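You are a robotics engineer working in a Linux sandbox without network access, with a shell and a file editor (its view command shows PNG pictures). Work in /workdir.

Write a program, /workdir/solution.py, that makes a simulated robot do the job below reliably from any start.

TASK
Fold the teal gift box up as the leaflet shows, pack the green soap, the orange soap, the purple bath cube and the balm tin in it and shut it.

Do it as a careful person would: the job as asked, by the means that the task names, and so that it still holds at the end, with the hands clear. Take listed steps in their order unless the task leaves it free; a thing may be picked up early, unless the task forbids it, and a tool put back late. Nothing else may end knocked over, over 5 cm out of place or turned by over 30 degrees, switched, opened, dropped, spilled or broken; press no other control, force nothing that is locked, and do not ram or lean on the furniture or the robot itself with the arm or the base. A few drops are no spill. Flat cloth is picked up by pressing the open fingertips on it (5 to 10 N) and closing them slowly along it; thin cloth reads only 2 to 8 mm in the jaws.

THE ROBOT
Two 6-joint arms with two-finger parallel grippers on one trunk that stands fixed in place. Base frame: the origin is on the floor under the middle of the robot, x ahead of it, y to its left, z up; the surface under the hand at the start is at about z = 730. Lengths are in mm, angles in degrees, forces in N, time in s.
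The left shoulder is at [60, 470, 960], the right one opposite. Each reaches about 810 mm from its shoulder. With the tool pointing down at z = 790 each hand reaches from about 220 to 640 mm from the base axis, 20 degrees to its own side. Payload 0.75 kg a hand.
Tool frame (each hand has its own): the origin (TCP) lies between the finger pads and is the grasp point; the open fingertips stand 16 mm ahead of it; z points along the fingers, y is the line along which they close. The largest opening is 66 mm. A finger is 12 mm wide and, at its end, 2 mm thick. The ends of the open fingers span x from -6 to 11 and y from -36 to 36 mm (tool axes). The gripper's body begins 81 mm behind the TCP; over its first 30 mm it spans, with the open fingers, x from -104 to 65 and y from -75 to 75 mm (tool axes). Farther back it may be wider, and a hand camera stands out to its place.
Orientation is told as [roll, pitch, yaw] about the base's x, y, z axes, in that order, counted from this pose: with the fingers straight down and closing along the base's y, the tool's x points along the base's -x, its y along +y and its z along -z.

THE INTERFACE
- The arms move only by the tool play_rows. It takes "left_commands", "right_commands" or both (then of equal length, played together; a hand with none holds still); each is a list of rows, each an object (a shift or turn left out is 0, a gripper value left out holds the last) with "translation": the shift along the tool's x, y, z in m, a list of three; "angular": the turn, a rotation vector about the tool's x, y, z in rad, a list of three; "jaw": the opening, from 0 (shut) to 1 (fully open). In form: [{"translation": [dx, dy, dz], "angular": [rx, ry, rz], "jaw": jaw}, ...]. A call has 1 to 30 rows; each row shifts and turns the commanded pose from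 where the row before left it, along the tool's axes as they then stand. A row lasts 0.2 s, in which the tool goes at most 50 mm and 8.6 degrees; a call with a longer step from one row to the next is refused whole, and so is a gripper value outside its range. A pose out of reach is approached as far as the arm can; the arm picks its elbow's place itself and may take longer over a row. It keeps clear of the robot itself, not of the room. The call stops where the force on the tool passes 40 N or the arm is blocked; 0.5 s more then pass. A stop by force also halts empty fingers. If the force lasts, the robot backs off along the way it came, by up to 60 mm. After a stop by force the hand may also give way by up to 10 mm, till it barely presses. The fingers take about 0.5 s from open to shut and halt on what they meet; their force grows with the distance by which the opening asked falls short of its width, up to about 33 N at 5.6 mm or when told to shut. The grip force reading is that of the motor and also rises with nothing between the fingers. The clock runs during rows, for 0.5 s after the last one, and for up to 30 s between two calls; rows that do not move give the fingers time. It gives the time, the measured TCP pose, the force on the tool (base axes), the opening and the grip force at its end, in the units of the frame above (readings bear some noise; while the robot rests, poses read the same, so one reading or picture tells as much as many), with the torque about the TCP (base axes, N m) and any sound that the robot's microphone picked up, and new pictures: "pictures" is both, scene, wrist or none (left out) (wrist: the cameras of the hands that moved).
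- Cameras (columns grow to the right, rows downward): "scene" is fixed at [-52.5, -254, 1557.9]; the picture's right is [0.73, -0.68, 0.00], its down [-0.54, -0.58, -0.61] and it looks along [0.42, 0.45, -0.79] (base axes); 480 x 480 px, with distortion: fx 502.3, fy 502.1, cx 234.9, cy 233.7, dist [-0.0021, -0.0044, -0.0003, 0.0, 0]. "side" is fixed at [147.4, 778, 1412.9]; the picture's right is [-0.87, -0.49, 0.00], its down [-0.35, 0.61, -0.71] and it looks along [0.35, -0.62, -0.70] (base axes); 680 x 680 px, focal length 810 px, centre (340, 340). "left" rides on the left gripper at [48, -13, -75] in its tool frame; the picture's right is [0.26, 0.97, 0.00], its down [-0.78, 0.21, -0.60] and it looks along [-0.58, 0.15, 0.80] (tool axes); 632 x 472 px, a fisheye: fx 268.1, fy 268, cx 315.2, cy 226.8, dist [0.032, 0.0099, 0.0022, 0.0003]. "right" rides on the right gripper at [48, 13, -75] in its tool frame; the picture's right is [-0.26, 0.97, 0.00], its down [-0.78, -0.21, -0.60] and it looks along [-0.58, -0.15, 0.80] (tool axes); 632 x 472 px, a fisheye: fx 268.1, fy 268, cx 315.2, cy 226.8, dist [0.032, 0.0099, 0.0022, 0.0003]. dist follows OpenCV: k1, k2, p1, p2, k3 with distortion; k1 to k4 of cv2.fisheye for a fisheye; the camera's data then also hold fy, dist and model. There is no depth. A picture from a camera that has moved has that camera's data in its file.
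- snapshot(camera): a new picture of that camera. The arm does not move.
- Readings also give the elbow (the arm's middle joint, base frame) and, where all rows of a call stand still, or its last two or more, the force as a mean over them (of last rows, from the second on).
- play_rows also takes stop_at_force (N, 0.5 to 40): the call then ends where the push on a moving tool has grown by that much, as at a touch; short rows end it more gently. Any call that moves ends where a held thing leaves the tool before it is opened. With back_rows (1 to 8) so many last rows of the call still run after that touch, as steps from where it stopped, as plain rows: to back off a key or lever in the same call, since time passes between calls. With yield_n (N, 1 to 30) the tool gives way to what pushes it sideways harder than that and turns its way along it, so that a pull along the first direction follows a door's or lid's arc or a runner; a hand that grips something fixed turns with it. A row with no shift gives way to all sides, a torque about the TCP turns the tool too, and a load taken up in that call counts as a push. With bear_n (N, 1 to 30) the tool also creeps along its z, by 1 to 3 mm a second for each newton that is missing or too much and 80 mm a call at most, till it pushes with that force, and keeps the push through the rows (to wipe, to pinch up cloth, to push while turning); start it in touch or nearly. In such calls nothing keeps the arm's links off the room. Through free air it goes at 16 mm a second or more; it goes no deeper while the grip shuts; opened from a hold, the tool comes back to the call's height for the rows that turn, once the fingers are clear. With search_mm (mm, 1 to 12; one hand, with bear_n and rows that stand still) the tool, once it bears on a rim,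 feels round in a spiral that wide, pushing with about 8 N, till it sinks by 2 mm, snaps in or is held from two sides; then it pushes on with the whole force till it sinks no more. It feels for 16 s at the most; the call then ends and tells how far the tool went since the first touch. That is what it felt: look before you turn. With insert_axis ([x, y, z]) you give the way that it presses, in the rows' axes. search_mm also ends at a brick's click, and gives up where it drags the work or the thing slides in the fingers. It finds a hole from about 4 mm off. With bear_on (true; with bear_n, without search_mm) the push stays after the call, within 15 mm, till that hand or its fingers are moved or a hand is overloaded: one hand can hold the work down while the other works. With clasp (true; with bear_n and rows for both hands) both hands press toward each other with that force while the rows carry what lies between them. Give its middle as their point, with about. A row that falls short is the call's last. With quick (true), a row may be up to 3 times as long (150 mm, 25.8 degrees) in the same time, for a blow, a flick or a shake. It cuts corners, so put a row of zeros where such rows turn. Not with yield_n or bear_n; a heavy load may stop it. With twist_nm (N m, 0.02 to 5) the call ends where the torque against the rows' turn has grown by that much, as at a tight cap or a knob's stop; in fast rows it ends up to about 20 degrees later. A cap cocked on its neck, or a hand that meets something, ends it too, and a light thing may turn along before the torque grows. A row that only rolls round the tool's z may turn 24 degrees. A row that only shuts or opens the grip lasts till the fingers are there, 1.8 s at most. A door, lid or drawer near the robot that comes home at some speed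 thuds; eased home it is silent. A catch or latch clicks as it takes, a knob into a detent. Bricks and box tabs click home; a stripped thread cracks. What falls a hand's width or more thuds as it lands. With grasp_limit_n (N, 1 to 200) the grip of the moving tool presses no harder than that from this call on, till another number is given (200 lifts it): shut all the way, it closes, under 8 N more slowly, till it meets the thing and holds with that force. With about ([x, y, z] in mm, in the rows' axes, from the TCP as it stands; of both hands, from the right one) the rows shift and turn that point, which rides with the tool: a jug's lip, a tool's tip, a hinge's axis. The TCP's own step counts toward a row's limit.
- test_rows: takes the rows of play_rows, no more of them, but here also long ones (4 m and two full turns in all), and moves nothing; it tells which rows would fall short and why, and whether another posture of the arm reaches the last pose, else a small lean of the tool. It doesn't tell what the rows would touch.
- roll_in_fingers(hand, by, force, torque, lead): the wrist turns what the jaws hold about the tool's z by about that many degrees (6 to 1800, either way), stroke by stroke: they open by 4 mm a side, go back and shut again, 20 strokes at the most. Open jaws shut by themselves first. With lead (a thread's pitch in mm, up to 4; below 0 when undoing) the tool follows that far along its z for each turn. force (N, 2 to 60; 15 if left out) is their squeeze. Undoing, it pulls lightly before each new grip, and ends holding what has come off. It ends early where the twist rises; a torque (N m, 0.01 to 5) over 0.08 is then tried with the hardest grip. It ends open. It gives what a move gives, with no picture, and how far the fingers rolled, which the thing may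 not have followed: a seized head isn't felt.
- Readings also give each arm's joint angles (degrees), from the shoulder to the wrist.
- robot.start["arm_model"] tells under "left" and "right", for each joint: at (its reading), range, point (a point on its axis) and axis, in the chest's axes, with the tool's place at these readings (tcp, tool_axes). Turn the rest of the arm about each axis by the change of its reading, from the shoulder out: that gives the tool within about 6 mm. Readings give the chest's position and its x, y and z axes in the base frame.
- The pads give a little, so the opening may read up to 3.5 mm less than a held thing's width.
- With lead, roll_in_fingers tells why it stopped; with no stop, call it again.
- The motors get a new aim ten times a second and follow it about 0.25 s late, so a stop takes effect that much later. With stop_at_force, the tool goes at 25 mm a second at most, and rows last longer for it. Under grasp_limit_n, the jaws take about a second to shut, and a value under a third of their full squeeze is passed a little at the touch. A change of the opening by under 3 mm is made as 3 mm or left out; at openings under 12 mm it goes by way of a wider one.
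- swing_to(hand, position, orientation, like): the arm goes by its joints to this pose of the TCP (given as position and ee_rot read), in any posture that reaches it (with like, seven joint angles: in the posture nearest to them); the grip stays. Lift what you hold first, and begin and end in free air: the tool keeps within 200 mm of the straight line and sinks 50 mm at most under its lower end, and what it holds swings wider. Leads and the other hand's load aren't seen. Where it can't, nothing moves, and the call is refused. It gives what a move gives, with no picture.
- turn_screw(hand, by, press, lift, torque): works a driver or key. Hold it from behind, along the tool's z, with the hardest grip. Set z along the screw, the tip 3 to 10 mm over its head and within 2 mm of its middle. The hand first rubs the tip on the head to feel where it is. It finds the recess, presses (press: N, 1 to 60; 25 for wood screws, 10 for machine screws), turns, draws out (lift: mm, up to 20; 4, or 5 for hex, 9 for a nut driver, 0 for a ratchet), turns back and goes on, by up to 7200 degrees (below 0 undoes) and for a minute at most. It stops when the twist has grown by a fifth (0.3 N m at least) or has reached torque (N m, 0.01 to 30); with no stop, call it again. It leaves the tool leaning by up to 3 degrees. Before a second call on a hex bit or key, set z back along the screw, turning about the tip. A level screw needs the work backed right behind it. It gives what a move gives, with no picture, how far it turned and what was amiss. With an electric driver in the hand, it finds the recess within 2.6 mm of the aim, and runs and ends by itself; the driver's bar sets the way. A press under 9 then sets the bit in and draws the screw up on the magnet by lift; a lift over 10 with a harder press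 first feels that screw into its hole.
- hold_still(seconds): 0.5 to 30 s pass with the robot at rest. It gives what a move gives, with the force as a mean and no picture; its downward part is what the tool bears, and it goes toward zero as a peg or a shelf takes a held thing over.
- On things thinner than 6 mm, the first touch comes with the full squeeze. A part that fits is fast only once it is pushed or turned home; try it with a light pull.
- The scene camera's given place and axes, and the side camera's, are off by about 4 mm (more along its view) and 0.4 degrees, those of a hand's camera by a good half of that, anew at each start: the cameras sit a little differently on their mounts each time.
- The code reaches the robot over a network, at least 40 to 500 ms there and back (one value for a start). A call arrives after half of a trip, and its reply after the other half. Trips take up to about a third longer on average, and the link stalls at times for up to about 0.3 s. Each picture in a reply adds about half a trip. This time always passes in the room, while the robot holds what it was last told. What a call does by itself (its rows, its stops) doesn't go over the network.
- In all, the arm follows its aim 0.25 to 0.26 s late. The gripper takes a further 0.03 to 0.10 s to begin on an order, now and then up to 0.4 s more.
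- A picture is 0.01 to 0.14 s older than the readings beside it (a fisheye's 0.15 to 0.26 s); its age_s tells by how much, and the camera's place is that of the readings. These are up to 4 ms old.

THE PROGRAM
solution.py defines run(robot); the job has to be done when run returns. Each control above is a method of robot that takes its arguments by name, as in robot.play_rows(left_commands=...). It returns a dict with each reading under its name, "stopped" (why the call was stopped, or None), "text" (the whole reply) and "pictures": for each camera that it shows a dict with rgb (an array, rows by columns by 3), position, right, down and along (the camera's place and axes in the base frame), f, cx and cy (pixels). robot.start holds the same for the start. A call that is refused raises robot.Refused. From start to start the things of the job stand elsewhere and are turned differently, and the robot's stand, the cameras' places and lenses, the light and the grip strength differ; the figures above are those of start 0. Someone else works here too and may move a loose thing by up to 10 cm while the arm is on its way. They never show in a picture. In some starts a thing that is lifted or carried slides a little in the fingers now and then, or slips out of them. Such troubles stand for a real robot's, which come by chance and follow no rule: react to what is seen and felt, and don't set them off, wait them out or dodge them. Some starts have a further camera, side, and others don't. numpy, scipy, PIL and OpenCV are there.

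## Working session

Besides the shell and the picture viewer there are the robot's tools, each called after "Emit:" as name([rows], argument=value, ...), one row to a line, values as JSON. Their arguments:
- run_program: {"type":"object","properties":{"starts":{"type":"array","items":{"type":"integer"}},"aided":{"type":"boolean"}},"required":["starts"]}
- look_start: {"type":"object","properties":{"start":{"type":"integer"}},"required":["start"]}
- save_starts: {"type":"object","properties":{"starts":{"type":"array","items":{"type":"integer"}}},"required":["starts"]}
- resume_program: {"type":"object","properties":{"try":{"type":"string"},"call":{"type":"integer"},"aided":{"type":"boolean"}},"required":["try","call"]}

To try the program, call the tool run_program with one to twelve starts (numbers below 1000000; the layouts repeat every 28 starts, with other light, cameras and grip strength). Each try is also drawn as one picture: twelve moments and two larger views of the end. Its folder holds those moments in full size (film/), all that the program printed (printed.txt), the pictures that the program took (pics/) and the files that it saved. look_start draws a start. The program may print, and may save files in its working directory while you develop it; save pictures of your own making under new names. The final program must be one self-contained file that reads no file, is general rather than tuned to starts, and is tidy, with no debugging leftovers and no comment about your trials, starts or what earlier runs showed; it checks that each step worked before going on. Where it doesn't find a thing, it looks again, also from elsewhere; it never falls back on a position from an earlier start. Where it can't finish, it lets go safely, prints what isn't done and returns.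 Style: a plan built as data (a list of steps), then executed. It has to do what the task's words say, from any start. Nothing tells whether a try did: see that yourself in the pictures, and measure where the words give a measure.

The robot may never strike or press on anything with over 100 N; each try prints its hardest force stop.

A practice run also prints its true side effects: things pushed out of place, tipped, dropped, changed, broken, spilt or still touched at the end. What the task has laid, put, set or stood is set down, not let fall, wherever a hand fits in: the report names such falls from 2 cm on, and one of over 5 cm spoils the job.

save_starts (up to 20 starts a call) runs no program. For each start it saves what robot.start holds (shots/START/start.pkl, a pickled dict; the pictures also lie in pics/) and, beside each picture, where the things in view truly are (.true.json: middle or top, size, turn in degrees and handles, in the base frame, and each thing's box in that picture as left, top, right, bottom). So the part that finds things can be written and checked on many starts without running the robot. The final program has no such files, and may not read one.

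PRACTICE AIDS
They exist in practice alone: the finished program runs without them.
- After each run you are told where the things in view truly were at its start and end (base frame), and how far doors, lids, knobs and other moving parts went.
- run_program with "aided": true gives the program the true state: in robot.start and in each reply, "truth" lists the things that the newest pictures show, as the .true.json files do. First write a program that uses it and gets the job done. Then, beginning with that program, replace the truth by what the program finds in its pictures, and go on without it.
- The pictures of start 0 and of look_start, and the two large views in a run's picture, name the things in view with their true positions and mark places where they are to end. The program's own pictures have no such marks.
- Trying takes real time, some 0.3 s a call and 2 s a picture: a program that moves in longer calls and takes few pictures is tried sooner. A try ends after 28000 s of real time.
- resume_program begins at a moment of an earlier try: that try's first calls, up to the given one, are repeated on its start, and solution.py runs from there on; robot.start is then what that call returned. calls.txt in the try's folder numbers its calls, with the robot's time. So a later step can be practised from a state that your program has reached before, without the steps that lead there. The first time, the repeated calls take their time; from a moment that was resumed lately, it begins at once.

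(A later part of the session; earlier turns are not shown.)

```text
truly, parts that move: teal gift box inner wall turns from 90 (shut) to 0 (open) degrees: 0 at the start, 0 to 136.2 on the way, 92 at the end; teal gift box wall top turns from 90 (shut) to 0 (open) degrees: 0 at the start, -1.9 to 88.9 on the way, 87.2 at the end; teal gift box front wall turns from 90 (shut) to 0 (open) degrees: -0 at the start, -5.1 to 90.5 on the way, 89.5 at the end; teal gift box left front ear turns from 90 (shut) to 0 (open) degrees: -0 at the start, -11.3 to 149.2 on the way, 89.6 at the end; teal gift box right front ear turns from 90 (shut) to 0 (open) degrees: -0 at the start, -13.3 to 147 on the way, 89.6 at the end; teal gift box left side turns from 90 (shut) to 0 (open) degrees: -0 at the start, -0 to 146.3 on the way, 89.5 at the end; teal gift box right side turns from 90 (shut) to 0 (open) degrees: -0 at the start, -0 to 147.3 on the way, 89.7 at the end; teal gift box back wall turns from 90 (shut) to 0 (open) degrees: -0 at the start, -2.8 to 87.8 on the way, 87.8 at the end
The box is folded, packed and shut.

start 50: the program ran to its end; ended at 1346 s after 644 calls; force stops 0; side effects: none; picture: runs/064_start50/film.png
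truly, at the start (base frame, mm): teal gift box middle [337.0, 117.0, 731.0], turned -84.0 degrees; green soap middle [249.0, -166.0, 748.0], turned 73.0 degrees; teal gift box inside top [338.0, 117.0, 732.0], turned -84.0 degrees; orange soap middle [359.0, -117.0, 748.0], turned 66.0 degrees; purple bath cube middle [281.0, -86.0, 749.0], turned 75.0 degrees; balm tin middle [328.0, -197.0, 747.0], turned 69.0 degrees; bamboo soap board middle [304.0, -141.0, 735.0], turned 69.0 degrees; teal gift box back wall middle [423.0, 126.0, 731.0], turned to -0.0 degrees (shut 90.0, open 0.0); teal gift box front wall middle [251.0, 108.0, 731.0], turned to 0.0 degrees (shut 90.0, open 0.0); teal gift box right side middle [350.0, 0.0, 731.0], turned to -0.2 degrees (shut 90.0, open 0.0); teal gift box wall top middle [222.0, 104.0, 731.0], turned to 0.0 degrees (shut 90.0, open 0.0); teal gift box left side middle [324.0, 234.0, 731.0], turned to -0.0 degrees (shut 90.0, open 0.0); teal gift box right back ear middle [435.0, 9.0, 731.0], turned to 0.0 degrees (shut 90.0, open 0.0); teal gift box right front ear middle [264.0, -9.0, 731.0], turned to -0.1 degrees (shut 90.0, open 0.0); teal gift box inner wall middle [193.0, 101.0, 731.0], turned to 0.0 degrees (shut 90.0, open 0.0); teal gift box left back ear middle [410.0, 243.0, 731.0], turned to -0.0 degrees (shut 90.0, open 0.0)
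truly, at the end (base frame, mm): teal gift box middle [340.0, 183.0, 731.0], turned -1.0 degrees; green soap middle [310.0, 168.0, 741.0], turned -1.0 degrees; teal gift box inside top [340.0, 184.0, 732.0], turned -1.0 degrees; orange soap middle [366.0, 165.0, 741.0], turned 89.0 degrees; purple bath cube middle [308.0, 221.0, 741.0], turned -91.0 degrees; balm tin middle [365.0, 220.0, 741.0], turned -111.0 degrees; teal gift box right lid wing middle [428.0, 185.0, 763.0], turned to 89.6 degrees (shut 90.0, open 0.0); teal gift box lid middle [340.0, 189.0, 783.0], turned to 93.8 degrees (shut 90.0, open 0.0); teal gift box right side middle [431.0, 182.0, 758.0], turned to 89.7 degrees (shut 90.0, open 0.0); teal gift box wall top middle [340.0, 126.0, 785.0], turned to 91.9 degrees (shut 90.0, open 0.0); teal gift box right back ear middle [403.0, 240.0, 758.0], turned to 89.5 degrees (shut 90.0, open 0.0); teal gift box lid flap middle [340.0, 132.0, 759.0], turned to 86.1 degrees (shut 90.0, open 0.0); teal gift box inner wall middle [340.0, 129.0, 758.0], turned to 87.3 degrees (shut 90.0, open 0.0); teal gift box front wall middle [340.0, 123.0, 758.0], turned to 89.5 degrees (shut 90.0, open 0.0); teal gift box back wall middle [341.0, 244.0, 758.0], turned to 87.8 degrees (shut 90.0, open 0.0); teal gift box left back ear middle [278.0, 241.0, 758.0], turned to 89.5 degrees (shut 90.0, open 0.0)
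truly, parts that move: teal gift box back wall turns from 90 (shut) to 0 (open) degrees: -0 at the start, -2.6 to 90.4 on the way, 87.8 at the end; teal gift box front wall turns from 90 (shut) to 0 (open) degrees: 0 at the start, -0.9 to 90.5 on the way, 89.5 at the end; teal gift box right side turns from 90 (shut) to 0 (open) degrees: -0.2 at the start, -0.2 to 146.7 on the way, 89.7 at the end; teal gift box wall top turns from 90 (shut) to 0 (open) degrees: 0 at the start, -1.8 to 93.2 on the way, 91.9 at the end; teal gift box left side turns from 90 (shut) to 0 (open) degrees: -0 at the start, -0 to 144.9 on the way, 89.6 at the end; teal gift box right back ear turns from 90 (shut) to 0 (open) degrees: 0 at the start, -12.3 to 148.5 on the way, 89.5 at the end; teal gift box right front ear turns from 90 (shut) to 0 (open) degrees: -0.1 at the start, -12 to 148.3 on the way, 89.6 at the end; teal gift box inner wall turns from 90 (shut) to 0 (open) degrees: 0 at the start, 0 to 133.8 on the way, 87.3 at the end
The box is folded, packed and shut.

start 51: the program ran to its end; ended at 1361 s after 694 calls; force stops 0; side effects: none; picture: runs/064_start51/film.png
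truly, at the start (base frame, mm): teal gift box middle [371.0, 107.0, 731.0], turned -26.0 degrees; green soap middle [387.0, -264.0, 747.0], turned -167.0 degrees; teal gift box inside top [372.0, 108.0, 732.0], turned -26.0 degrees; orange soap middle [288.0, -195.0, 747.0], turned -174.0 degrees; purple bath cube middle [302.0, -278.0, 747.0], turned -165.0 degrees; balm tin middle [373.0, -181.0, 747.0], turned -171.0 degrees; bamboo soap board middle [338.0, -229.0, 734.0], turned -171.0 degrees; teal gift box front wall middle [333.0, 29.0, 731.0], turned to -0.0 degrees (shut 90.0, open 0.0); teal gift box wall top middle [320.0, 2.0, 731.0], turned to 0.0 degrees (shut 90.0, open 0.0); teal gift box left front ear middle [228.0, 81.0, 731.0], turned to -0.0 degrees (shut 90.0, open 0.0); teal gift box inner wall middle [308.0, -24.0, 731.0], turned to 0.0 degrees (shut 90.0, open 0.0); teal gift box left side middle [265.0, 159.0, 731.0], turned to -0.0 degrees (shut 90.0, open 0.0); teal gift box right front ear middle [439.0, -23.0, 731.0], turned to -0.0 degrees (shut 90.0, open 0.0); teal gift box back wall middle [410.0, 184.0, 731.0], turned to -0.0 degrees (shut 90.0, open 0.0); teal gift box left back ear middle [303.0, 236.0, 731.0], turned to 0.0 degrees (shut 90.0, open 0.0); teal gift box right side middle [477.0, 55.0, 731.0], turned to -0.0 degrees (shut 90.0, open 0.0)
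truly, at the end (base frame, mm): teal gift box middle [334.0, 191.0, 731.0], turned 1.0 degrees; green soap middle [307.0, 171.0, 741.0], turned 93.0 degrees; teal gift box inside top [334.0, 192.0, 732.0], turned 1.0 degrees; orange soap middle [368.0, 176.0, 741.0], turned 91.0 degrees; purple bath cube middle [303.0, 226.0, 741.0], turned 91.0 degrees; balm tin middle [365.0, 228.0, 741.0], turned 70.0 degrees; teal gift box back wall middle [333.0, 252.0, 758.0], turned to 87.8 degrees (shut 90.0, open 0.0); teal gift box lid middle [334.0, 197.0, 784.0], turned to 93.2 degrees (shut 90.0, open 0.0); teal gift box left back ear middle [271.0, 247.0, 758.0], turned to 89.5 degrees (shut 90.0, open 0.0); teal gift box right back ear middle [395.0, 250.0, 758.0], turned to 89.5 degrees (shut 90.0, open 0.0); teal gift box left lid wing middle [246.0, 192.0, 764.0], turned to 88.1 degrees (shut 90.0, open 0.0); teal gift box left side middle [243.0, 189.0, 758.0], turned to 89.6 degrees (shut 90.0, open 0.0); teal gift box wall top middle [336.0, 133.0, 785.0], turned to 88.1 degrees (shut 90.0, open 0.0); teal gift box right lid wing middle [422.0, 196.0, 764.0], turned to 89.3 degrees (shut 90.0, open 0.0); teal gift box lid flap middle [336.0, 140.0, 760.0], turned to 86.7 degrees (shut 90.0, open 0.0); teal gift box inner wall middle [336.0, 136.0, 759.0], turned to 91.2 degrees (shut 90.0, open 0.0)
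truly, parts that move: teal gift box front wall turns from 90 (shut) to 0 (open) degrees: -0 at the start, -2.6 to 90.5 on the way, 89.5 at the end; teal gift box wall top turns from 90 (shut) to 0 (open) degrees: 0 at the start, -2.6 to 89.4 on the way, 88.1 at the end; teal gift box left front ear turns from 90 (shut) to 0 (open) degrees: -0 at the start, -7 to 151.4 on the way, 89.6 at the end; teal gift box inner wall turns from 90 (shut) to 0 (open) degrees: 0 at the start, 0 to 134.2 on the way, 91.2 at the end; teal gift box left side turns from 90 (shut) to 0 (open) degrees: -0 at the start, -0 to 144.2 on the way, 89.6 at the end; teal gift box right front ear turns from 90 (shut) to 0 (open) degrees: -0 at the start, -8.8 to 147.2 on the way, 89.6 at the end; teal gift box back wall turns from 90 (shut) to 0 (open) degrees: -0 at the start, -2.6 to 90.5 on the way, 87.8 at the end; teal gift box left back ear turns from 90 (shut) to 0 (open) degrees: 0 at the start, -7.3 to 152.2 on the way, 89.5 at the end
The box is folded, packed and shut.

start 52: the program ran to its end; ended at 1349 s after 668 calls; force stops 0; side effects: none; picture: runs/064_start52/film.png
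truly, at the start (base frame, mm): teal gift box middle [494.0, 263.0, 731.0], turned -8.0 degrees; green soap middle [410.0, -122.0, 747.0], turned 88.0 degrees; teal gift box inside top [494.0, 264.0, 732.0], turned -8.0 degrees; orange soap middle [502.0, -45.0, 747.0], turned 81.0 degrees; purple bath cube middle [419.0, -36.0, 747.0], turned 90.0 degrees; balm tin middle [493.0, -130.0, 747.0], turned 84.0 degrees; bamboo soap board middle [456.0, -83.0, 734.0], turned 84.0 degrees; teal gift box left front ear middle [366.0, 193.0, 731.0], turned to -0.0 degrees (shut 90.0, open 0.0); teal gift box left side middle [377.0, 279.0, 731.0], turned to -0.0 degrees (shut 90.0, open 0.0); teal gift box wall top middle [479.0, 148.0, 731.0], turned to 0.0 degrees (shut 90.0, open 0.0); teal gift box inner wall middle [475.0, 119.0, 731.0], turned to 0.0 degrees (shut 90.0, open 0.0); teal gift box front wall middle [483.0, 177.0, 731.0], turned to -0.0 degrees (shut 90.0, open 0.0); teal gift box left back ear middle [389.0, 364.0, 731.0], turned to 0.0 degrees (shut 90.0, open 0.0); teal gift box back wall middle [506.0, 349.0, 731.0], turned to -0.0 degrees (shut 90.0, open 0.0); teal gift box right front ear middle [599.0, 161.0, 731.0], turned to -0.0 degrees (shut 90.0, open 0.0); teal gift box right side middle [611.0, 247.0, 731.0], turned to -0.0 degrees (shut 90.0, open 0.0)
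truly, at the end (base frame, mm): teal gift box middle [338.0, 181.0, 731.0], turned -1.0 degrees; teal gift box inside top [338.0, 182.0, 732.0], turned -1.0 degrees; orange soap middle [369.0, 161.0, 741.0], turned 90.0 degrees; purple bath cube middle [308.0, 216.0, 741.0], turned -91.0 degrees; balm tin middle [367.0, 216.0, 741.0], turned 171.0 degrees; teal gift box wall top middle [337.0, 123.0, 785.0], turned to 89.4 degrees (shut 90.0, open 0.0); teal gift box left lid wing middle [250.0, 185.0, 763.0], turned to 88.1 degrees (shut 90.0, open 0.0); teal gift box left front ear middle [275.0, 124.0, 758.0], turned to 89.6 degrees (shut 90.0, open 0.0); teal gift box lid middle [338.0, 186.0, 783.0], turned to 93.8 degrees (shut 90.0, open 0.0); teal gift box left side middle [247.0, 182.0, 758.0], turned to 89.6 degrees (shut 90.0, open 0.0); teal gift box lid flap middle [337.0, 130.0, 759.0], turned to 86.1 degrees (shut 90.0, open 0.0); teal gift box inner wall middle [337.0, 126.0, 758.0], turned to 89.8 degrees (shut 90.0, open 0.0); teal gift box front wall middle [337.0, 121.0, 758.0], turned to 89.5 degrees (shut 90.0, open 0.0); teal gift box left back ear middle [276.0, 239.0, 758.0], turned to 89.5 degrees (shut 90.0, open 0.0); teal gift box back wall middle [338.0, 241.0, 758.0], turned to 87.8 degrees (shut 90.0, open 0.0); teal gift box right lid wing middle [425.0, 183.0, 763.0], turned to 91.1 degrees (shut 90.0, open 0.0)
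truly, parts that move: teal gift box left front ear turns from 90 (shut) to 0 (open) degrees: -0 at the start, -9 to 151.2 on the way, 89.6 at the end; teal gift box left side turns from 90 (shut) to 0 (open) degrees: -0 at the start, -0 to 145.2 on the way, 89.6 at the end; teal gift box wall top turns from 90 (shut) to 0 (open) degrees: 0 at the start, -1.8 to 90.8 on the way, 89.4 at the end; teal gift box inner wall turns from 90 (shut) to 0 (open) degrees: 0 at the start, 0 to 138.9 on the way, 89.8 at the end; teal gift box front wall turns from 90 (shut) to 0 (open) degrees: -0 at the start, -1.6 to 90.5 on the way, 89.5 at the end; teal gift box left back ear turns from 90 (shut) to 0 (open) degrees: 0 at the start, -9.2 to 151.5 on the way, 89.5 at the end; teal gift box back wall turns from 90 (shut) to 0 (open) degrees: -0 at the start, -2.3 to 90.5 on the way, 87.8 at the end; teal gift box right front ear turns from 90 (shut) to 0 (open) degrees: -0 at the start, -8.4 to 146 on the way, 89.6 at the end
The box is folded, packed and shut.

start 53: the program ran to its end; ended at 1594 s after 822 calls; force stops 0; side effects: none; picture: runs/064_start53/film.png
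truly, at the start (base frame, mm): teal gift box middle [442.0, 369.0, 731.0], turned -10.0 degrees; green soap middle [360.0, -48.0, 747.0], turned 67.0 degrees; teal gift box inside top [442.0, 370.0, 732.0], turned -10.0 degrees; orange soap middle [473.0, -10.0, 747.0], turned 60.0 degrees; purple bath cube middle [399.0, 28.0, 747.0], turned 69.0 degrees; balm tin middle [434.0, -86.0, 747.0], turned 63.0 degrees; teal gift box back wall middle [457.0, 454.0, 731.0], turned to -0.0 degrees (shut 90.0, open 0.0); teal gift box front wall middle [427.0, 284.0, 731.0], turned to -0.0 degrees (shut 90.0, open 0.0); teal gift box left side middle [325.0, 390.0, 731.0], turned to -0.0 degrees (shut 90.0, open 0.0); teal gift box right side middle [558.0, 349.0, 731.0], turned to -0.0 degrees (shut 90.0, open 0.0); teal gift box wall top middle [422.0, 255.0, 731.0], turned to -0.0 degrees (shut 90.0, open 0.0); teal gift box left back ear middle [341.0, 474.0, 731.0], turned to 0.0 degrees (shut 90.0, open 0.0); teal gift box right back ear middle [573.0, 433.0, 731.0], turned to 0.0 degrees (shut 90.0, open 0.0); teal gift box lid middle [471.0, 536.0, 731.0], turned to -0.0 degrees (shut 90.0, open 0.0); teal gift box left front ear middle [311.0, 304.0, 731.0], turned to -0.0 degrees (shut 90.0, open 0.0); teal gift box right front ear middle [543.0, 263.0, 731.0], turned to -0.0 degrees (shut 90.0, open 0.0)
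truly, at the end (base frame, mm): teal gift box middle [340.0, 190.0, 731.0], turned -1.0 degrees; green soap middle [311.0, 165.0, 741.0], turned -90.0 degrees; teal gift box inside top [340.0, 191.0, 732.0], turned -1.0 degrees; orange soap middle [370.0, 175.0, 741.0], turned -179.0 degrees; purple bath cube middle [308.0, 225.0, 741.0], turned 179.0 degrees; balm tin middle [371.0, 221.0, 741.0], turned -177.0 degrees; teal gift box left lid wing middle [252.0, 193.0, 764.0], turned to 89.7 degrees (shut 90.0, open 0.0); teal gift box wall top middle [339.0, 132.0, 785.0], turned to 88.5 degrees (shut 90.0, open 0.0); teal gift box lid middle [340.0, 195.0, 784.0], turned to 92.9 degrees (shut 90.0, open 0.0); teal gift box left front ear middle [277.0, 133.0, 758.0], turned to 89.6 degrees (shut 90.0, open 0.0); teal gift box left side middle [249.0, 191.0, 758.0], turned to 89.6 degrees (shut 90.0, open 0.0); teal gift box lid flap middle [339.0, 139.0, 761.0], turned to 87.0 degrees (shut 90.0, open 0.0); teal gift box inner wall middle [339.0, 135.0, 759.0], turned to 90.7 degrees (shut 90.0, open 0.0); teal gift box front wall middle [339.0, 130.0, 758.0], turned to 89.5 degrees (shut 90.0, open 0.0); teal gift box left back ear middle [278.0, 248.0, 758.0], turned to 89.5 degrees (shut 90.0, open 0.0); teal gift box back wall middle [341.0, 251.0, 758.0], turned to 87.8 degrees (shut 90.0, open 0.0)
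truly, parts that move: teal gift box back wall turns from 90 (shut) to 0 (open) degrees: -0 at the start, -2.6 to 90.5 on the way, 87.8 at the end; teal gift box front wall turns from 90 (shut) to 0 (open) degrees: -0 at the start, -2.9 to 90.5 on the way, 89.5 at the end; teal gift box left side turns from 90 (shut) to 0 (open) degrees: -0 at the start, -0 to 146 on the way, 89.6 at the end; teal gift box right side turns from 90 (shut) to 0 (open) degrees: -0 at the start, -0 to 145.6 on the way, 89.6 at the end; teal gift box wall top turns from 90 (shut) to 0 (open) degrees: -0 at the start, -2 to 89.7 on the way, 88.5 at the end; teal gift box left back ear turns from 90 (shut) to 0 (open) degrees: 0 at the start, -10.9 to 152.6 on the way, 89.5 at the end; teal gift box right back ear turns from 90 (shut) to 0 (open) degrees: 0 at the start, -10.1 to 151.4 on the way, 89.5 at the end; teal gift box lid turns from 90 (shut) to 0 (open) degrees: -0 at the start, -0.9 to 92.9 on the way, 92.9 at the end
stand up the right lid wing: a pose is out of the left arm's reach
stand up the lid flap: the jaws didn't shut on the card
The box is folded, packed and shut.

start 54: the program ran to its end; ended at 1525 s after 727 calls; force stops 0; side effects: none; picture: runs/064_start54/film.png
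truly, at the start (base frame, mm): teal gift box middle [381.0, 109.0, 731.0], turned -23.0 degrees; green soap middle [463.0, -233.0, 747.0], turned 170.0 degrees; teal gift box inside top [381.0, 110.0, 732.0], turned -23.0 degrees; orange soap middle [399.0, -131.0, 747.0], turned 163.0 degrees; purple bath cube middle [379.0, -213.0, 747.0], turned 172.0 degrees; balm tin middle [483.0, -152.0, 747.0], turned 166.0 degrees; bamboo soap board middle [431.0, -182.0, 734.0], turned 166.0 degrees; teal gift box front wall middle [347.0, 29.0, 731.0], turned to -0.0 degrees (shut 90.0, open 0.0); teal gift box wall top middle [335.0, 2.0, 731.0], turned to 0.0 degrees (shut 90.0, open 0.0); teal gift box left side middle [272.0, 155.0, 731.0], turned to -0.0 degrees (shut 90.0, open 0.0); teal gift box left front ear middle [238.0, 76.0, 731.0], turned to -0.0 degrees (shut 90.0, open 0.0); teal gift box back wall middle [415.0, 189.0, 731.0], turned to -0.0 degrees (shut 90.0, open 0.0); teal gift box inner wall middle [324.0, -24.0, 731.0], turned to 0.0 degrees (shut 90.0, open 0.0); teal gift box left back ear middle [306.0, 234.0, 731.0], turned to 0.0 degrees (shut 90.0, open 0.0); teal gift box right side middle [489.0, 63.0, 731.0], turned to -0.0 degrees (shut 90.0, open 0.0); teal gift box right front ear middle [455.0, -17.0, 731.0], turned to -0.0 degrees (shut 90.0, open 0.0)
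truly, at the end (base frame, mm): teal gift box middle [341.0, 181.0, 731.0], turned 1.0 degrees; green soap middle [311.0, 165.0, 741.0], turned 90.0 degrees; teal gift box inside top [341.0, 183.0, 732.0], turned 1.0 degrees; orange soap middle [373.0, 164.0, 741.0], turned -89.0 degrees; purple bath cube middle [311.0, 216.0, 741.0], turned 89.0 degrees; balm tin middle [372.0, 217.0, 741.0], turned -135.0 degrees; teal gift box wall top middle [342.0, 124.0, 785.0], turned to 94.6 degrees (shut 90.0, open 0.0); teal gift box left lid wing middle [255.0, 183.0, 763.0], turned to 92.6 degrees (shut 90.0, open 0.0); teal gift box lid middle [341.0, 187.0, 783.0], turned to 93.8 degrees (shut 90.0, open 0.0); teal gift box left side middle [250.0, 180.0, 758.0], turned to 90.3 degrees (shut 90.0, open 0.0); teal gift box lid flap middle [342.0, 130.0, 759.0], turned to 86.0 degrees (shut 90.0, open 0.0); teal gift box inner wall middle [342.0, 127.0, 758.0], turned to 84.6 degrees (shut 90.0, open 0.0); teal gift box front wall middle [342.0, 122.0, 758.0], turned to 89.5 degrees (shut 90.0, open 0.0); teal gift box left back ear middle [279.0, 238.0, 758.0], turned to 89.5 degrees (shut 90.0, open 0.0); teal gift box back wall middle [341.0, 242.0, 758.0], turned to 87.9 degrees (shut 90.0, open 0.0); teal gift box right lid wing middle [429.0, 185.0, 763.0], turned to 90.2 degrees (shut 90.0, open 0.0)
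truly, parts that move: teal gift box front wall turns from 90 (shut) to 0 (open) degrees: -0 at the start, -2.6 to 90.6 on the way, 89.5 at the end; teal gift box wall top turns from 90 (shut) to 0 (open) degrees: 0 at the start, -2.1 to 97 on the way, 94.6 at the end; teal gift box left side turns from 90 (shut) to 0 (open) degrees: -0 at the start, -0 to 145.9 on the way, 90.3 at the end; teal gift box left front ear turns from 90 (shut) to 0 (open) degrees: -0 at the start, -10.5 to 149.9 on the way, 89.6 at the end; teal gift box back wall turns from 90 (shut) to 0 (open) degrees: -0 at the start, -2.8 to 90.5 on the way, 87.9 at the end; teal gift box inner wall turns from 90 (shut) to 0 (open) degrees: 0 at the start, 0 to 141.2 on the way, 84.6 at the end; teal gift box left back ear turns from 90 (shut) to 0 (open) degrees: 0 at the start, -10.7 to 150.7 on the way, 89.5 at the end; teal gift box right side turns from 90 (shut) to 0 (open) degrees: -0 at the start, -0 to 146.8 on the way, 89.9 at the end
pack the balm tin: the balm tin isn't in the jaws
The box is folded, packed and shut.

start 55: the program ran to its end; ended at 1474 s after 678 calls; force stops 0; side effects: none; picture: runs/064_start55/film.png
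truly, at the start (base frame, mm): teal gift box middle [478.0, 65.0, 731.0], turned -26.0 degrees; green soap middle [369.0, -301.0, 747.0], turned 91.0 degrees; teal gift box inside top [478.0, 66.0, 732.0], turned -26.0 degrees; orange soap middle [457.0, -219.0, 747.0], turned 84.0 degrees; purple bath cube middle [373.0, -215.0, 747.0], turned 93.0 degrees; balm tin middle [453.0, -305.0, 747.0], turned 87.0 degrees; teal gift box left front ear middle [334.0, 38.0, 731.0], turned to -0.0 degrees (shut 90.0, open 0.0); teal gift box left side middle [371.0, 116.0, 731.0], turned to -0.0 degrees (shut 90.0, open 0.0); teal gift box front wall middle [441.0, -13.0, 731.0], turned to -0.0 degrees (shut 90.0, open 0.0); teal gift box wall top middle [428.0, -39.0, 731.0], turned to 0.0 degrees (shut 90.0, open 0.0); bamboo soap board middle [413.0, -260.0, 734.0], turned 87.0 degrees; teal gift box inner wall middle [415.0, -65.0, 731.0], turned to 0.0 degrees (shut 90.0, open 0.0); teal gift box left back ear middle [409.0, 194.0, 731.0], turned to 0.0 degrees (shut 90.0, open 0.0); teal gift box back wall middle [515.0, 144.0, 731.0], turned to -0.0 degrees (shut 90.0, open 0.0); teal gift box right front ear middle [547.0, -63.0, 731.0], turned to -0.0 degrees (shut 90.0, open 0.0); teal gift box right side middle [585.0, 14.0, 731.0], turned to -0.0 degrees (shut 90.0, open 0.0)
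truly, at the end (base frame, mm): teal gift box middle [337.0, 188.0, 731.0], turned 1.0 degrees; green soap middle [309.0, 169.0, 741.0], turned -88.0 degrees; teal gift box inside top [337.0, 189.0, 732.0], turned 1.0 degrees; orange soap middle [373.0, 172.0, 741.0], turned -90.0 degrees; purple bath cube middle [308.0, 221.0, 741.0], turned 2.0 degrees; balm tin middle [367.0, 224.0, 741.0], turned 148.0 degrees; teal gift box wall top middle [338.0, 130.0, 785.0], turned to 92.0 degrees (shut 90.0, open 0.0); teal gift box left lid wing middle [249.0, 188.0, 763.0], turned to 89.9 degrees (shut 90.0, open 0.0); teal gift box left front ear middle [276.0, 129.0, 758.0], turned to 89.6 degrees (shut 90.0, open 0.0); teal gift box lid middle [337.0, 193.0, 784.0], turned to 93.6 degrees (shut 90.0, open 0.0); teal gift box left side middle [246.0, 185.0, 758.0], turned to 89.8 degrees (shut 90.0, open 0.0); teal gift box lid flap middle [338.0, 136.0, 759.0], turned to 86.2 degrees (shut 90.0, open 0.0); teal gift box inner wall middle [338.0, 133.0, 758.0], turned to 87.2 degrees (shut 90.0, open 0.0); teal gift box front wall middle [338.0, 128.0, 758.0], turned to 89.5 degrees (shut 90.0, open 0.0); teal gift box left back ear middle [273.0, 244.0, 758.0], turned to 89.5 degrees (shut 90.0, open 0.0); teal gift box back wall middle [335.0, 248.0, 758.0], turned to 87.8 degrees (shut 90.0, open 0.0)
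truly, parts that move: teal gift box left front ear turns from 90 (shut) to 0 (open) degrees: -0 at the start, -9.3 to 151.5 on the way, 89.6 at the end; teal gift box left side turns from 90 (shut) to 0 (open) degrees: -0 at the start, -0 to 145.4 on the way, 89.8 at the end; teal gift box front wall turns from 90 (shut) to 0 (open) degrees: -0 at the start, -1.9 to 90.5 on the way, 89.5 at the end; teal gift box wall top turns from 90 (shut) to 0 (open) degrees: 0 at the start, -1.6 to 93.6 on the way, 92 at the end; teal gift box inner wall turns from 90 (shut) to 0 (open) degrees: 0 at the start, 0 to 142 on the way, 87.2 at the end; teal gift box left back ear turns from 90 (shut) to 0 (open) degrees: 0 at the start, -9.6 to 150.2 on the way, 89.5 at the end; teal gift box back wall turns from 90 (shut) to 0 (open) degrees: -0 at the start, -2.8 to 90.5 on the way, 87.8 at the end; teal gift box right front ear turns from 90 (shut) to 0 (open) degrees: -0 at the start, -12.7 to 146.6 on the way, 89.6 at the end
The box is folded, packed and shut.

start 56: the program ran to its end; ended at 1638 s after 760 calls; force stops 0; side effects: none; picture: runs/064_start56/film.png
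truly, at the start (base frame, mm): teal gift box middle [323.0, 251.0, 731.0], turned -116.0 degrees; green soap middle [340.0, -167.0, 747.0], turned 139.0 degrees; teal gift box inside top [324.0, 251.0, 732.0], turned -116.0 degrees; orange soap middle [339.0, -47.0, 747.0], turned 132.0 degrees; purple bath cube middle [279.0, -106.0, 747.0], turned 141.0 degrees; balm tin middle [399.0, -108.0, 747.0], turned 135.0 degrees; teal gift box back wall middle [401.0, 213.0, 731.0], turned to -0.0 degrees (shut 90.0, open 0.0); teal gift box lid middle [475.0, 176.0, 731.0], turned to -0.0 degrees (shut 90.0, open 0.0); teal gift box left back ear middle [453.0, 318.0, 731.0], turned to 0.0 degrees (shut 90.0, open 0.0); teal gift box right back ear middle [348.0, 108.0, 731.0], turned to 0.0 degrees (shut 90.0, open 0.0); teal gift box left lid wing middle [526.0, 271.0, 731.0], turned to 0.0 degrees (shut 90.0, open 0.0); teal gift box right lid wing middle [430.0, 78.0, 731.0], turned to 0.0 degrees (shut 90.0, open 0.0); bamboo soap board middle [339.0, -107.0, 734.0], turned 135.0 degrees; teal gift box left side middle [376.0, 357.0, 731.0], turned to -0.0 degrees (shut 90.0, open 0.0); teal gift box lid flap middle [546.0, 141.0, 731.0], turned to -0.0 degrees (shut 90.0, open 0.0); teal gift box right side middle [271.0, 146.0, 731.0], turned to -0.0 degrees (shut 90.0, open 0.0)
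truly, at the end (base frame, mm): teal gift box middle [337.0, 186.0, 731.0], turned 1.0 degrees; green soap middle [306.0, 160.0, 741.0], turned 90.0 degrees; teal gift box inside top [337.0, 187.0, 732.0], turned 1.0 degrees; teal gift box wall top middle [338.0, 128.0, 785.0], turned to 94.1 degrees (shut 90.0, open 0.0); teal gift box left lid wing middle [249.0, 187.0, 763.0], turned to 89.8 degrees (shut 90.0, open 0.0); teal gift box left front ear middle [276.0, 127.0, 758.0], turned to 89.6 degrees (shut 90.0, open 0.0); teal gift box lid middle [337.0, 191.0, 784.0], turned to 93.6 degrees (shut 90.0, open 0.0); teal gift box left side middle [246.0, 184.0, 758.0], turned to 89.7 degrees (shut 90.0, open 0.0); teal gift box lid flap middle [338.0, 135.0, 759.0], turned to 86.3 degrees (shut 90.0, open 0.0); teal gift box inner wall middle [338.0, 131.0, 758.0], turned to 85.1 degrees (shut 90.0, open 0.0); teal gift box front wall middle [338.0, 126.0, 758.0], turned to 89.5 degrees (shut 90.0, open 0.0); teal gift box left back ear middle [274.0, 242.0, 758.0], turned to 89.5 degrees (shut 90.0, open 0.0); teal gift box back wall middle [336.0, 246.0, 758.0], turned to 87.8 degrees (shut 90.0, open 0.0); teal gift box right lid wing middle [424.0, 190.0, 764.0], turned to 90.6 degrees (shut 90.0, open 0.0); teal gift box right side middle [428.0, 187.0, 758.0], turned to 90.2 degrees (shut 90.0, open 0.0); bamboo soap board middle [340.0, -107.0, 734.0], turned 135.0 degrees
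truly, parts that move: teal gift box back wall turns from 90 (shut) to 0 (open) degrees: -0 at the start, -2.4 to 90.5 on the way, 87.8 at the end; teal gift box lid turns from 90 (shut) to 0 (open) degrees: -0 at the start, -10.4 to 93.6 on the way, 93.6 at the end; teal gift box left back ear turns from 90 (shut) to 0 (open) degrees: 0 at the start, -6.8 to 150.2 on the way, 89.5 at the end; teal gift box right back ear turns from 90 (shut) to 0 (open) degrees: 0 at the start, -9 to 150.5 on the way, 89.5 at the end; teal gift box left lid wing turns from 90 (shut) to 0 (open) degrees: 0 at the start, 0 to 153.3 on the way, 89.8 at the end; teal gift box right lid wing turns from 90 (shut) to 0 (open) degrees: 0 at the start, 0 to 156.7 on the way, 90.6 at the end; teal gift box left side turns from 90 (shut) to 0 (open) degrees: -0 at the start, -0 to 144 on the way, 89.7 at the end; teal gift box lid flap turns from 90 (shut) to 0 (open) degrees: -0 at the start, -0 to 109.1 on the way, 86.3 at the end
The box is folded, packed and shut.

start 57: the program ran to its end; ended at 1518 s after 693 calls; force stops 0; side effects: none; picture: runs/064_start57/film.png
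truly, at the start (base frame, mm): teal gift box middle [393.0, 296.0, 731.0], turned -23.0 degrees; green soap middle [302.0, -111.0, 747.0], turned 78.0 degrees; teal gift box inside top [394.0, 297.0, 732.0], turned -23.0 degrees; orange soap middle [407.0, -52.0, 747.0], turned 71.0 degrees; purple bath cube middle [326.0, -28.0, 747.0], turned 80.0 degrees; balm tin middle [383.0, -134.0, 747.0], turned 74.0 degrees; teal gift box front wall middle [360.0, 216.0, 731.0], turned to -0.0 degrees (shut 90.0, open 0.0); teal gift box wall top middle [348.0, 189.0, 731.0], turned to 0.0 degrees (shut 90.0, open 0.0); teal gift box right side middle [502.0, 250.0, 731.0], turned to -0.0 degrees (shut 90.0, open 0.0); teal gift box right front ear middle [468.0, 171.0, 731.0], turned to -0.0 degrees (shut 90.0, open 0.0); teal gift box inner wall middle [337.0, 162.0, 731.0], turned to 0.0 degrees (shut 90.0, open 0.0); teal gift box back wall middle [427.0, 376.0, 731.0], turned to -0.0 degrees (shut 90.0, open 0.0); teal gift box left side middle [284.0, 342.0, 731.0], turned to -0.0 degrees (shut 90.0, open 0.0); teal gift box right back ear middle [535.0, 330.0, 731.0], turned to 0.0 degrees (shut 90.0, open 0.0); teal gift box left front ear middle [251.0, 262.0, 731.0], turned to -0.0 degrees (shut 90.0, open 0.0); teal gift box left back ear middle [318.0, 421.0, 731.0], turned to 0.0 degrees (shut 90.0, open 0.0)
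truly, at the end (base frame, mm): teal gift box middle [334.0, 177.0, 731.0], turned 0.0 degrees; green soap middle [303.0, 160.0, 741.0], turned -90.0 degrees; teal gift box inside top [334.0, 178.0, 732.0], turned 0.0 degrees; orange soap middle [367.0, 162.0, 741.0], turned -95.0 degrees; purple bath cube middle [303.0, 214.0, 741.0], turned 1.0 degrees; balm tin middle [365.0, 213.0, 741.0], turned 135.0 degrees; teal gift box wall top middle [333.0, 119.0, 785.0], turned to 90.0 degrees (shut 90.0, open 0.0); teal gift box left lid wing middle [246.0, 180.0, 763.0], turned to 91.0 degrees (shut 90.0, open 0.0); teal gift box left front ear middle [271.0, 120.0, 758.0], turned to 89.6 degrees (shut 90.0, open 0.0); teal gift box lid middle [334.0, 183.0, 783.0], turned to 93.7 degrees (shut 90.0, open 0.0); teal gift box left side middle [242.0, 177.0, 758.0], turned to 89.6 degrees (shut 90.0, open 0.0); teal gift box lid flap middle [333.0, 126.0, 759.0], turned to 86.2 degrees (shut 90.0, open 0.0); teal gift box inner wall middle [333.0, 122.0, 758.0], turned to 89.3 degrees (shut 90.0, open 0.0); teal gift box front wall middle [333.0, 117.0, 758.0], turned to 89.5 degrees (shut 90.0, open 0.0); teal gift box left back ear middle [271.0, 235.0, 758.0], turned to 89.5 degrees (shut 90.0, open 0.0); teal gift box back wall middle [334.0, 238.0, 758.0], turned to 87.8 degrees (shut 90.0, open 0.0)
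truly, parts that move: teal gift box front wall turns from 90 (shut) to 0 (open) degrees: -0 at the start, -2.9 to 90.5 on the way, 89.5 at the end; teal gift box wall top turns from 90 (shut) to 0 (open) degrees: 0 at the start, -1.6 to 91.3 on the way, 90 at the end; teal gift box right side turns from 90 (shut) to 0 (open) degrees: -0 at the start, -0 to 146.4 on the way, 89.6 at the end; teal gift box right front ear turns from 90 (shut) to 0 (open) degrees: -0 at the start, -11.4 to 147.2 on the way, 89.6 at the end; teal gift box inner wall turns from 90 (shut) to 0 (open) degrees: 0 at the start, 0 to 135.3 on the way, 89.3 at the end; teal gift box back wall turns from 90 (shut) to 0 (open) degrees: -0 at the start, -2 to 90.5 on the way, 87.8 at the end; teal gift box left side turns from 90 (shut) to 0 (open) degrees: -0 at the start, -0 to 145 on the way, 89.6 at the end; teal gift box right back ear turns from 90 (shut) to 0 (open) degrees: 0 at the start, -11.7 to 149.9 on the way, 89.5 at the end
The box is folded, packed and shut.

start 58: the program ran to its end; ended at 1837 s after 789 calls; force stops 0; side effects: none; picture: runs/064_start58/film.png
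truly, at the start (base frame, mm): teal gift box middle [374.0, 193.0, 731.0], turned 17.0 degrees; green soap middle [288.0, -146.0, 747.0], turned 74.0 degrees; teal gift box inside top [374.0, 194.0, 732.0], turned 17.0 degrees; orange soap middle [396.0, -94.0, 747.0], turned 67.0 degrees; purple bath cube middle [317.0, -65.0, 747.0], turned 76.0 degrees; balm tin middle [367.0, -175.0, 747.0], turned 70.0 degrees; teal gift box left side middle [261.0, 159.0, 731.0], turned to -0.0 degrees (shut 90.0, open 0.0); teal gift box front wall middle [400.0, 110.0, 731.0], turned to -0.0 degrees (shut 90.0, open 0.0); teal gift box left front ear middle [287.0, 76.0, 731.0], turned to -0.0 degrees (shut 90.0, open 0.0); bamboo soap board middle [342.0, -120.0, 734.0], turned 70.0 degrees; teal gift box wall top middle [408.0, 82.0, 731.0], turned to 0.0 degrees (shut 90.0, open 0.0); teal gift box back wall middle [349.0, 276.0, 731.0], turned to -0.0 degrees (shut 90.0, open 0.0); teal gift box left back ear middle [237.0, 241.0, 731.0], turned to 0.0 degrees (shut 90.0, open 0.0); teal gift box inner wall middle [417.0, 55.0, 731.0], turned to 0.0 degrees (shut 90.0, open 0.0); teal gift box right side middle [487.0, 228.0, 731.0], turned to -0.0 degrees (shut 90.0, open 0.0); teal gift box right front ear middle [512.0, 145.0, 731.0], turned to -0.0 degrees (shut 90.0, open 0.0)
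truly, at the end (base frame, mm): teal gift box middle [345.0, 184.0, 731.0], turned -1.0 degrees; green soap middle [316.0, 167.0, 741.0], turned -90.0 degrees; teal gift box inside top [345.0, 185.0, 732.0], turned -1.0 degrees; orange soap middle [378.0, 167.0, 741.0], turned -92.0 degrees; purple bath cube middle [314.0, 222.0, 741.0], turned -91.0 degrees; balm tin middle [376.0, 221.0, 741.0], turned -111.0 degrees; teal gift box left lid wing middle [258.0, 188.0, 764.0], turned to 90.8 degrees (shut 90.0, open 0.0); teal gift box wall top middle [345.0, 126.0, 785.0], turned to 90.9 degrees (shut 90.0, open 0.0); teal gift box lid middle [345.0, 190.0, 784.0], turned to 93.5 degrees (shut 90.0, open 0.0); teal gift box left side middle [255.0, 185.0, 758.0], turned to 91.1 degrees (shut 90.0, open 0.0); teal gift box lid flap middle [345.0, 133.0, 759.0], turned to 86.3 degrees (shut 90.0, open 0.0); teal gift box inner wall middle [345.0, 129.0, 758.0], turned to 88.3 degrees (shut 90.0, open 0.0); teal gift box front wall middle [345.0, 124.0, 758.0], turned to 89.5 degrees (shut 90.0, open 0.0); teal gift box left back ear middle [284.0, 242.0, 757.0], turned to 89.6 degrees (shut 90.0, open 0.0); teal gift box back wall middle [346.0, 245.0, 758.0], turned to 87.8 degrees (shut 90.0, open 0.0); teal gift box right lid wing middle [433.0, 186.0, 764.0], turned to 90.6 degrees (shut 90.0, open 0.0)
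truly, parts that move: teal gift box left side turns from 90 (shut) to 0 (open) degrees: -0 at the start, -0 to 146 on the way, 91.1 at the end; teal gift box front wall turns from 90 (shut) to 0 (open) degrees: -0 at the start, -2.4 to 90.5 on the way, 89.5 at the end; teal gift box left front ear turns from 90 (shut) to 0 (open) degrees: -0 at the start, -10.7 to 150.8 on the way, 89.6 at the end; teal gift box wall top turns from 90 (shut) to 0 (open) degrees: 0 at the start, -2.3 to 92.4 on the way, 90.9 at the end; teal gift box back wall turns from 90 (shut) to 0 (open) degrees: -0 at the start, -2.1 to 90.5 on the way, 87.8 at the end; teal gift box left back ear turns from 90 (shut) to 0 (open) degrees: 0 at the start, -10.9 to 152.4 on the way, 89.6 at the end; teal gift box inner wall turns from 90 (shut) to 0 (open) degrees: 0 at the start, 0 to 137.1 on the way, 88.3 at the end; teal gift box right side turns from 90 (shut) to 0 (open) degrees: -0 at the start, -0 to 146.4 on the way, 90 at the end
stand up the right lid wing: a pose is out of the left arm's reach
stand up the lid flap: the jaws didn't shut on the card
The box is folded, packed and shut.
```

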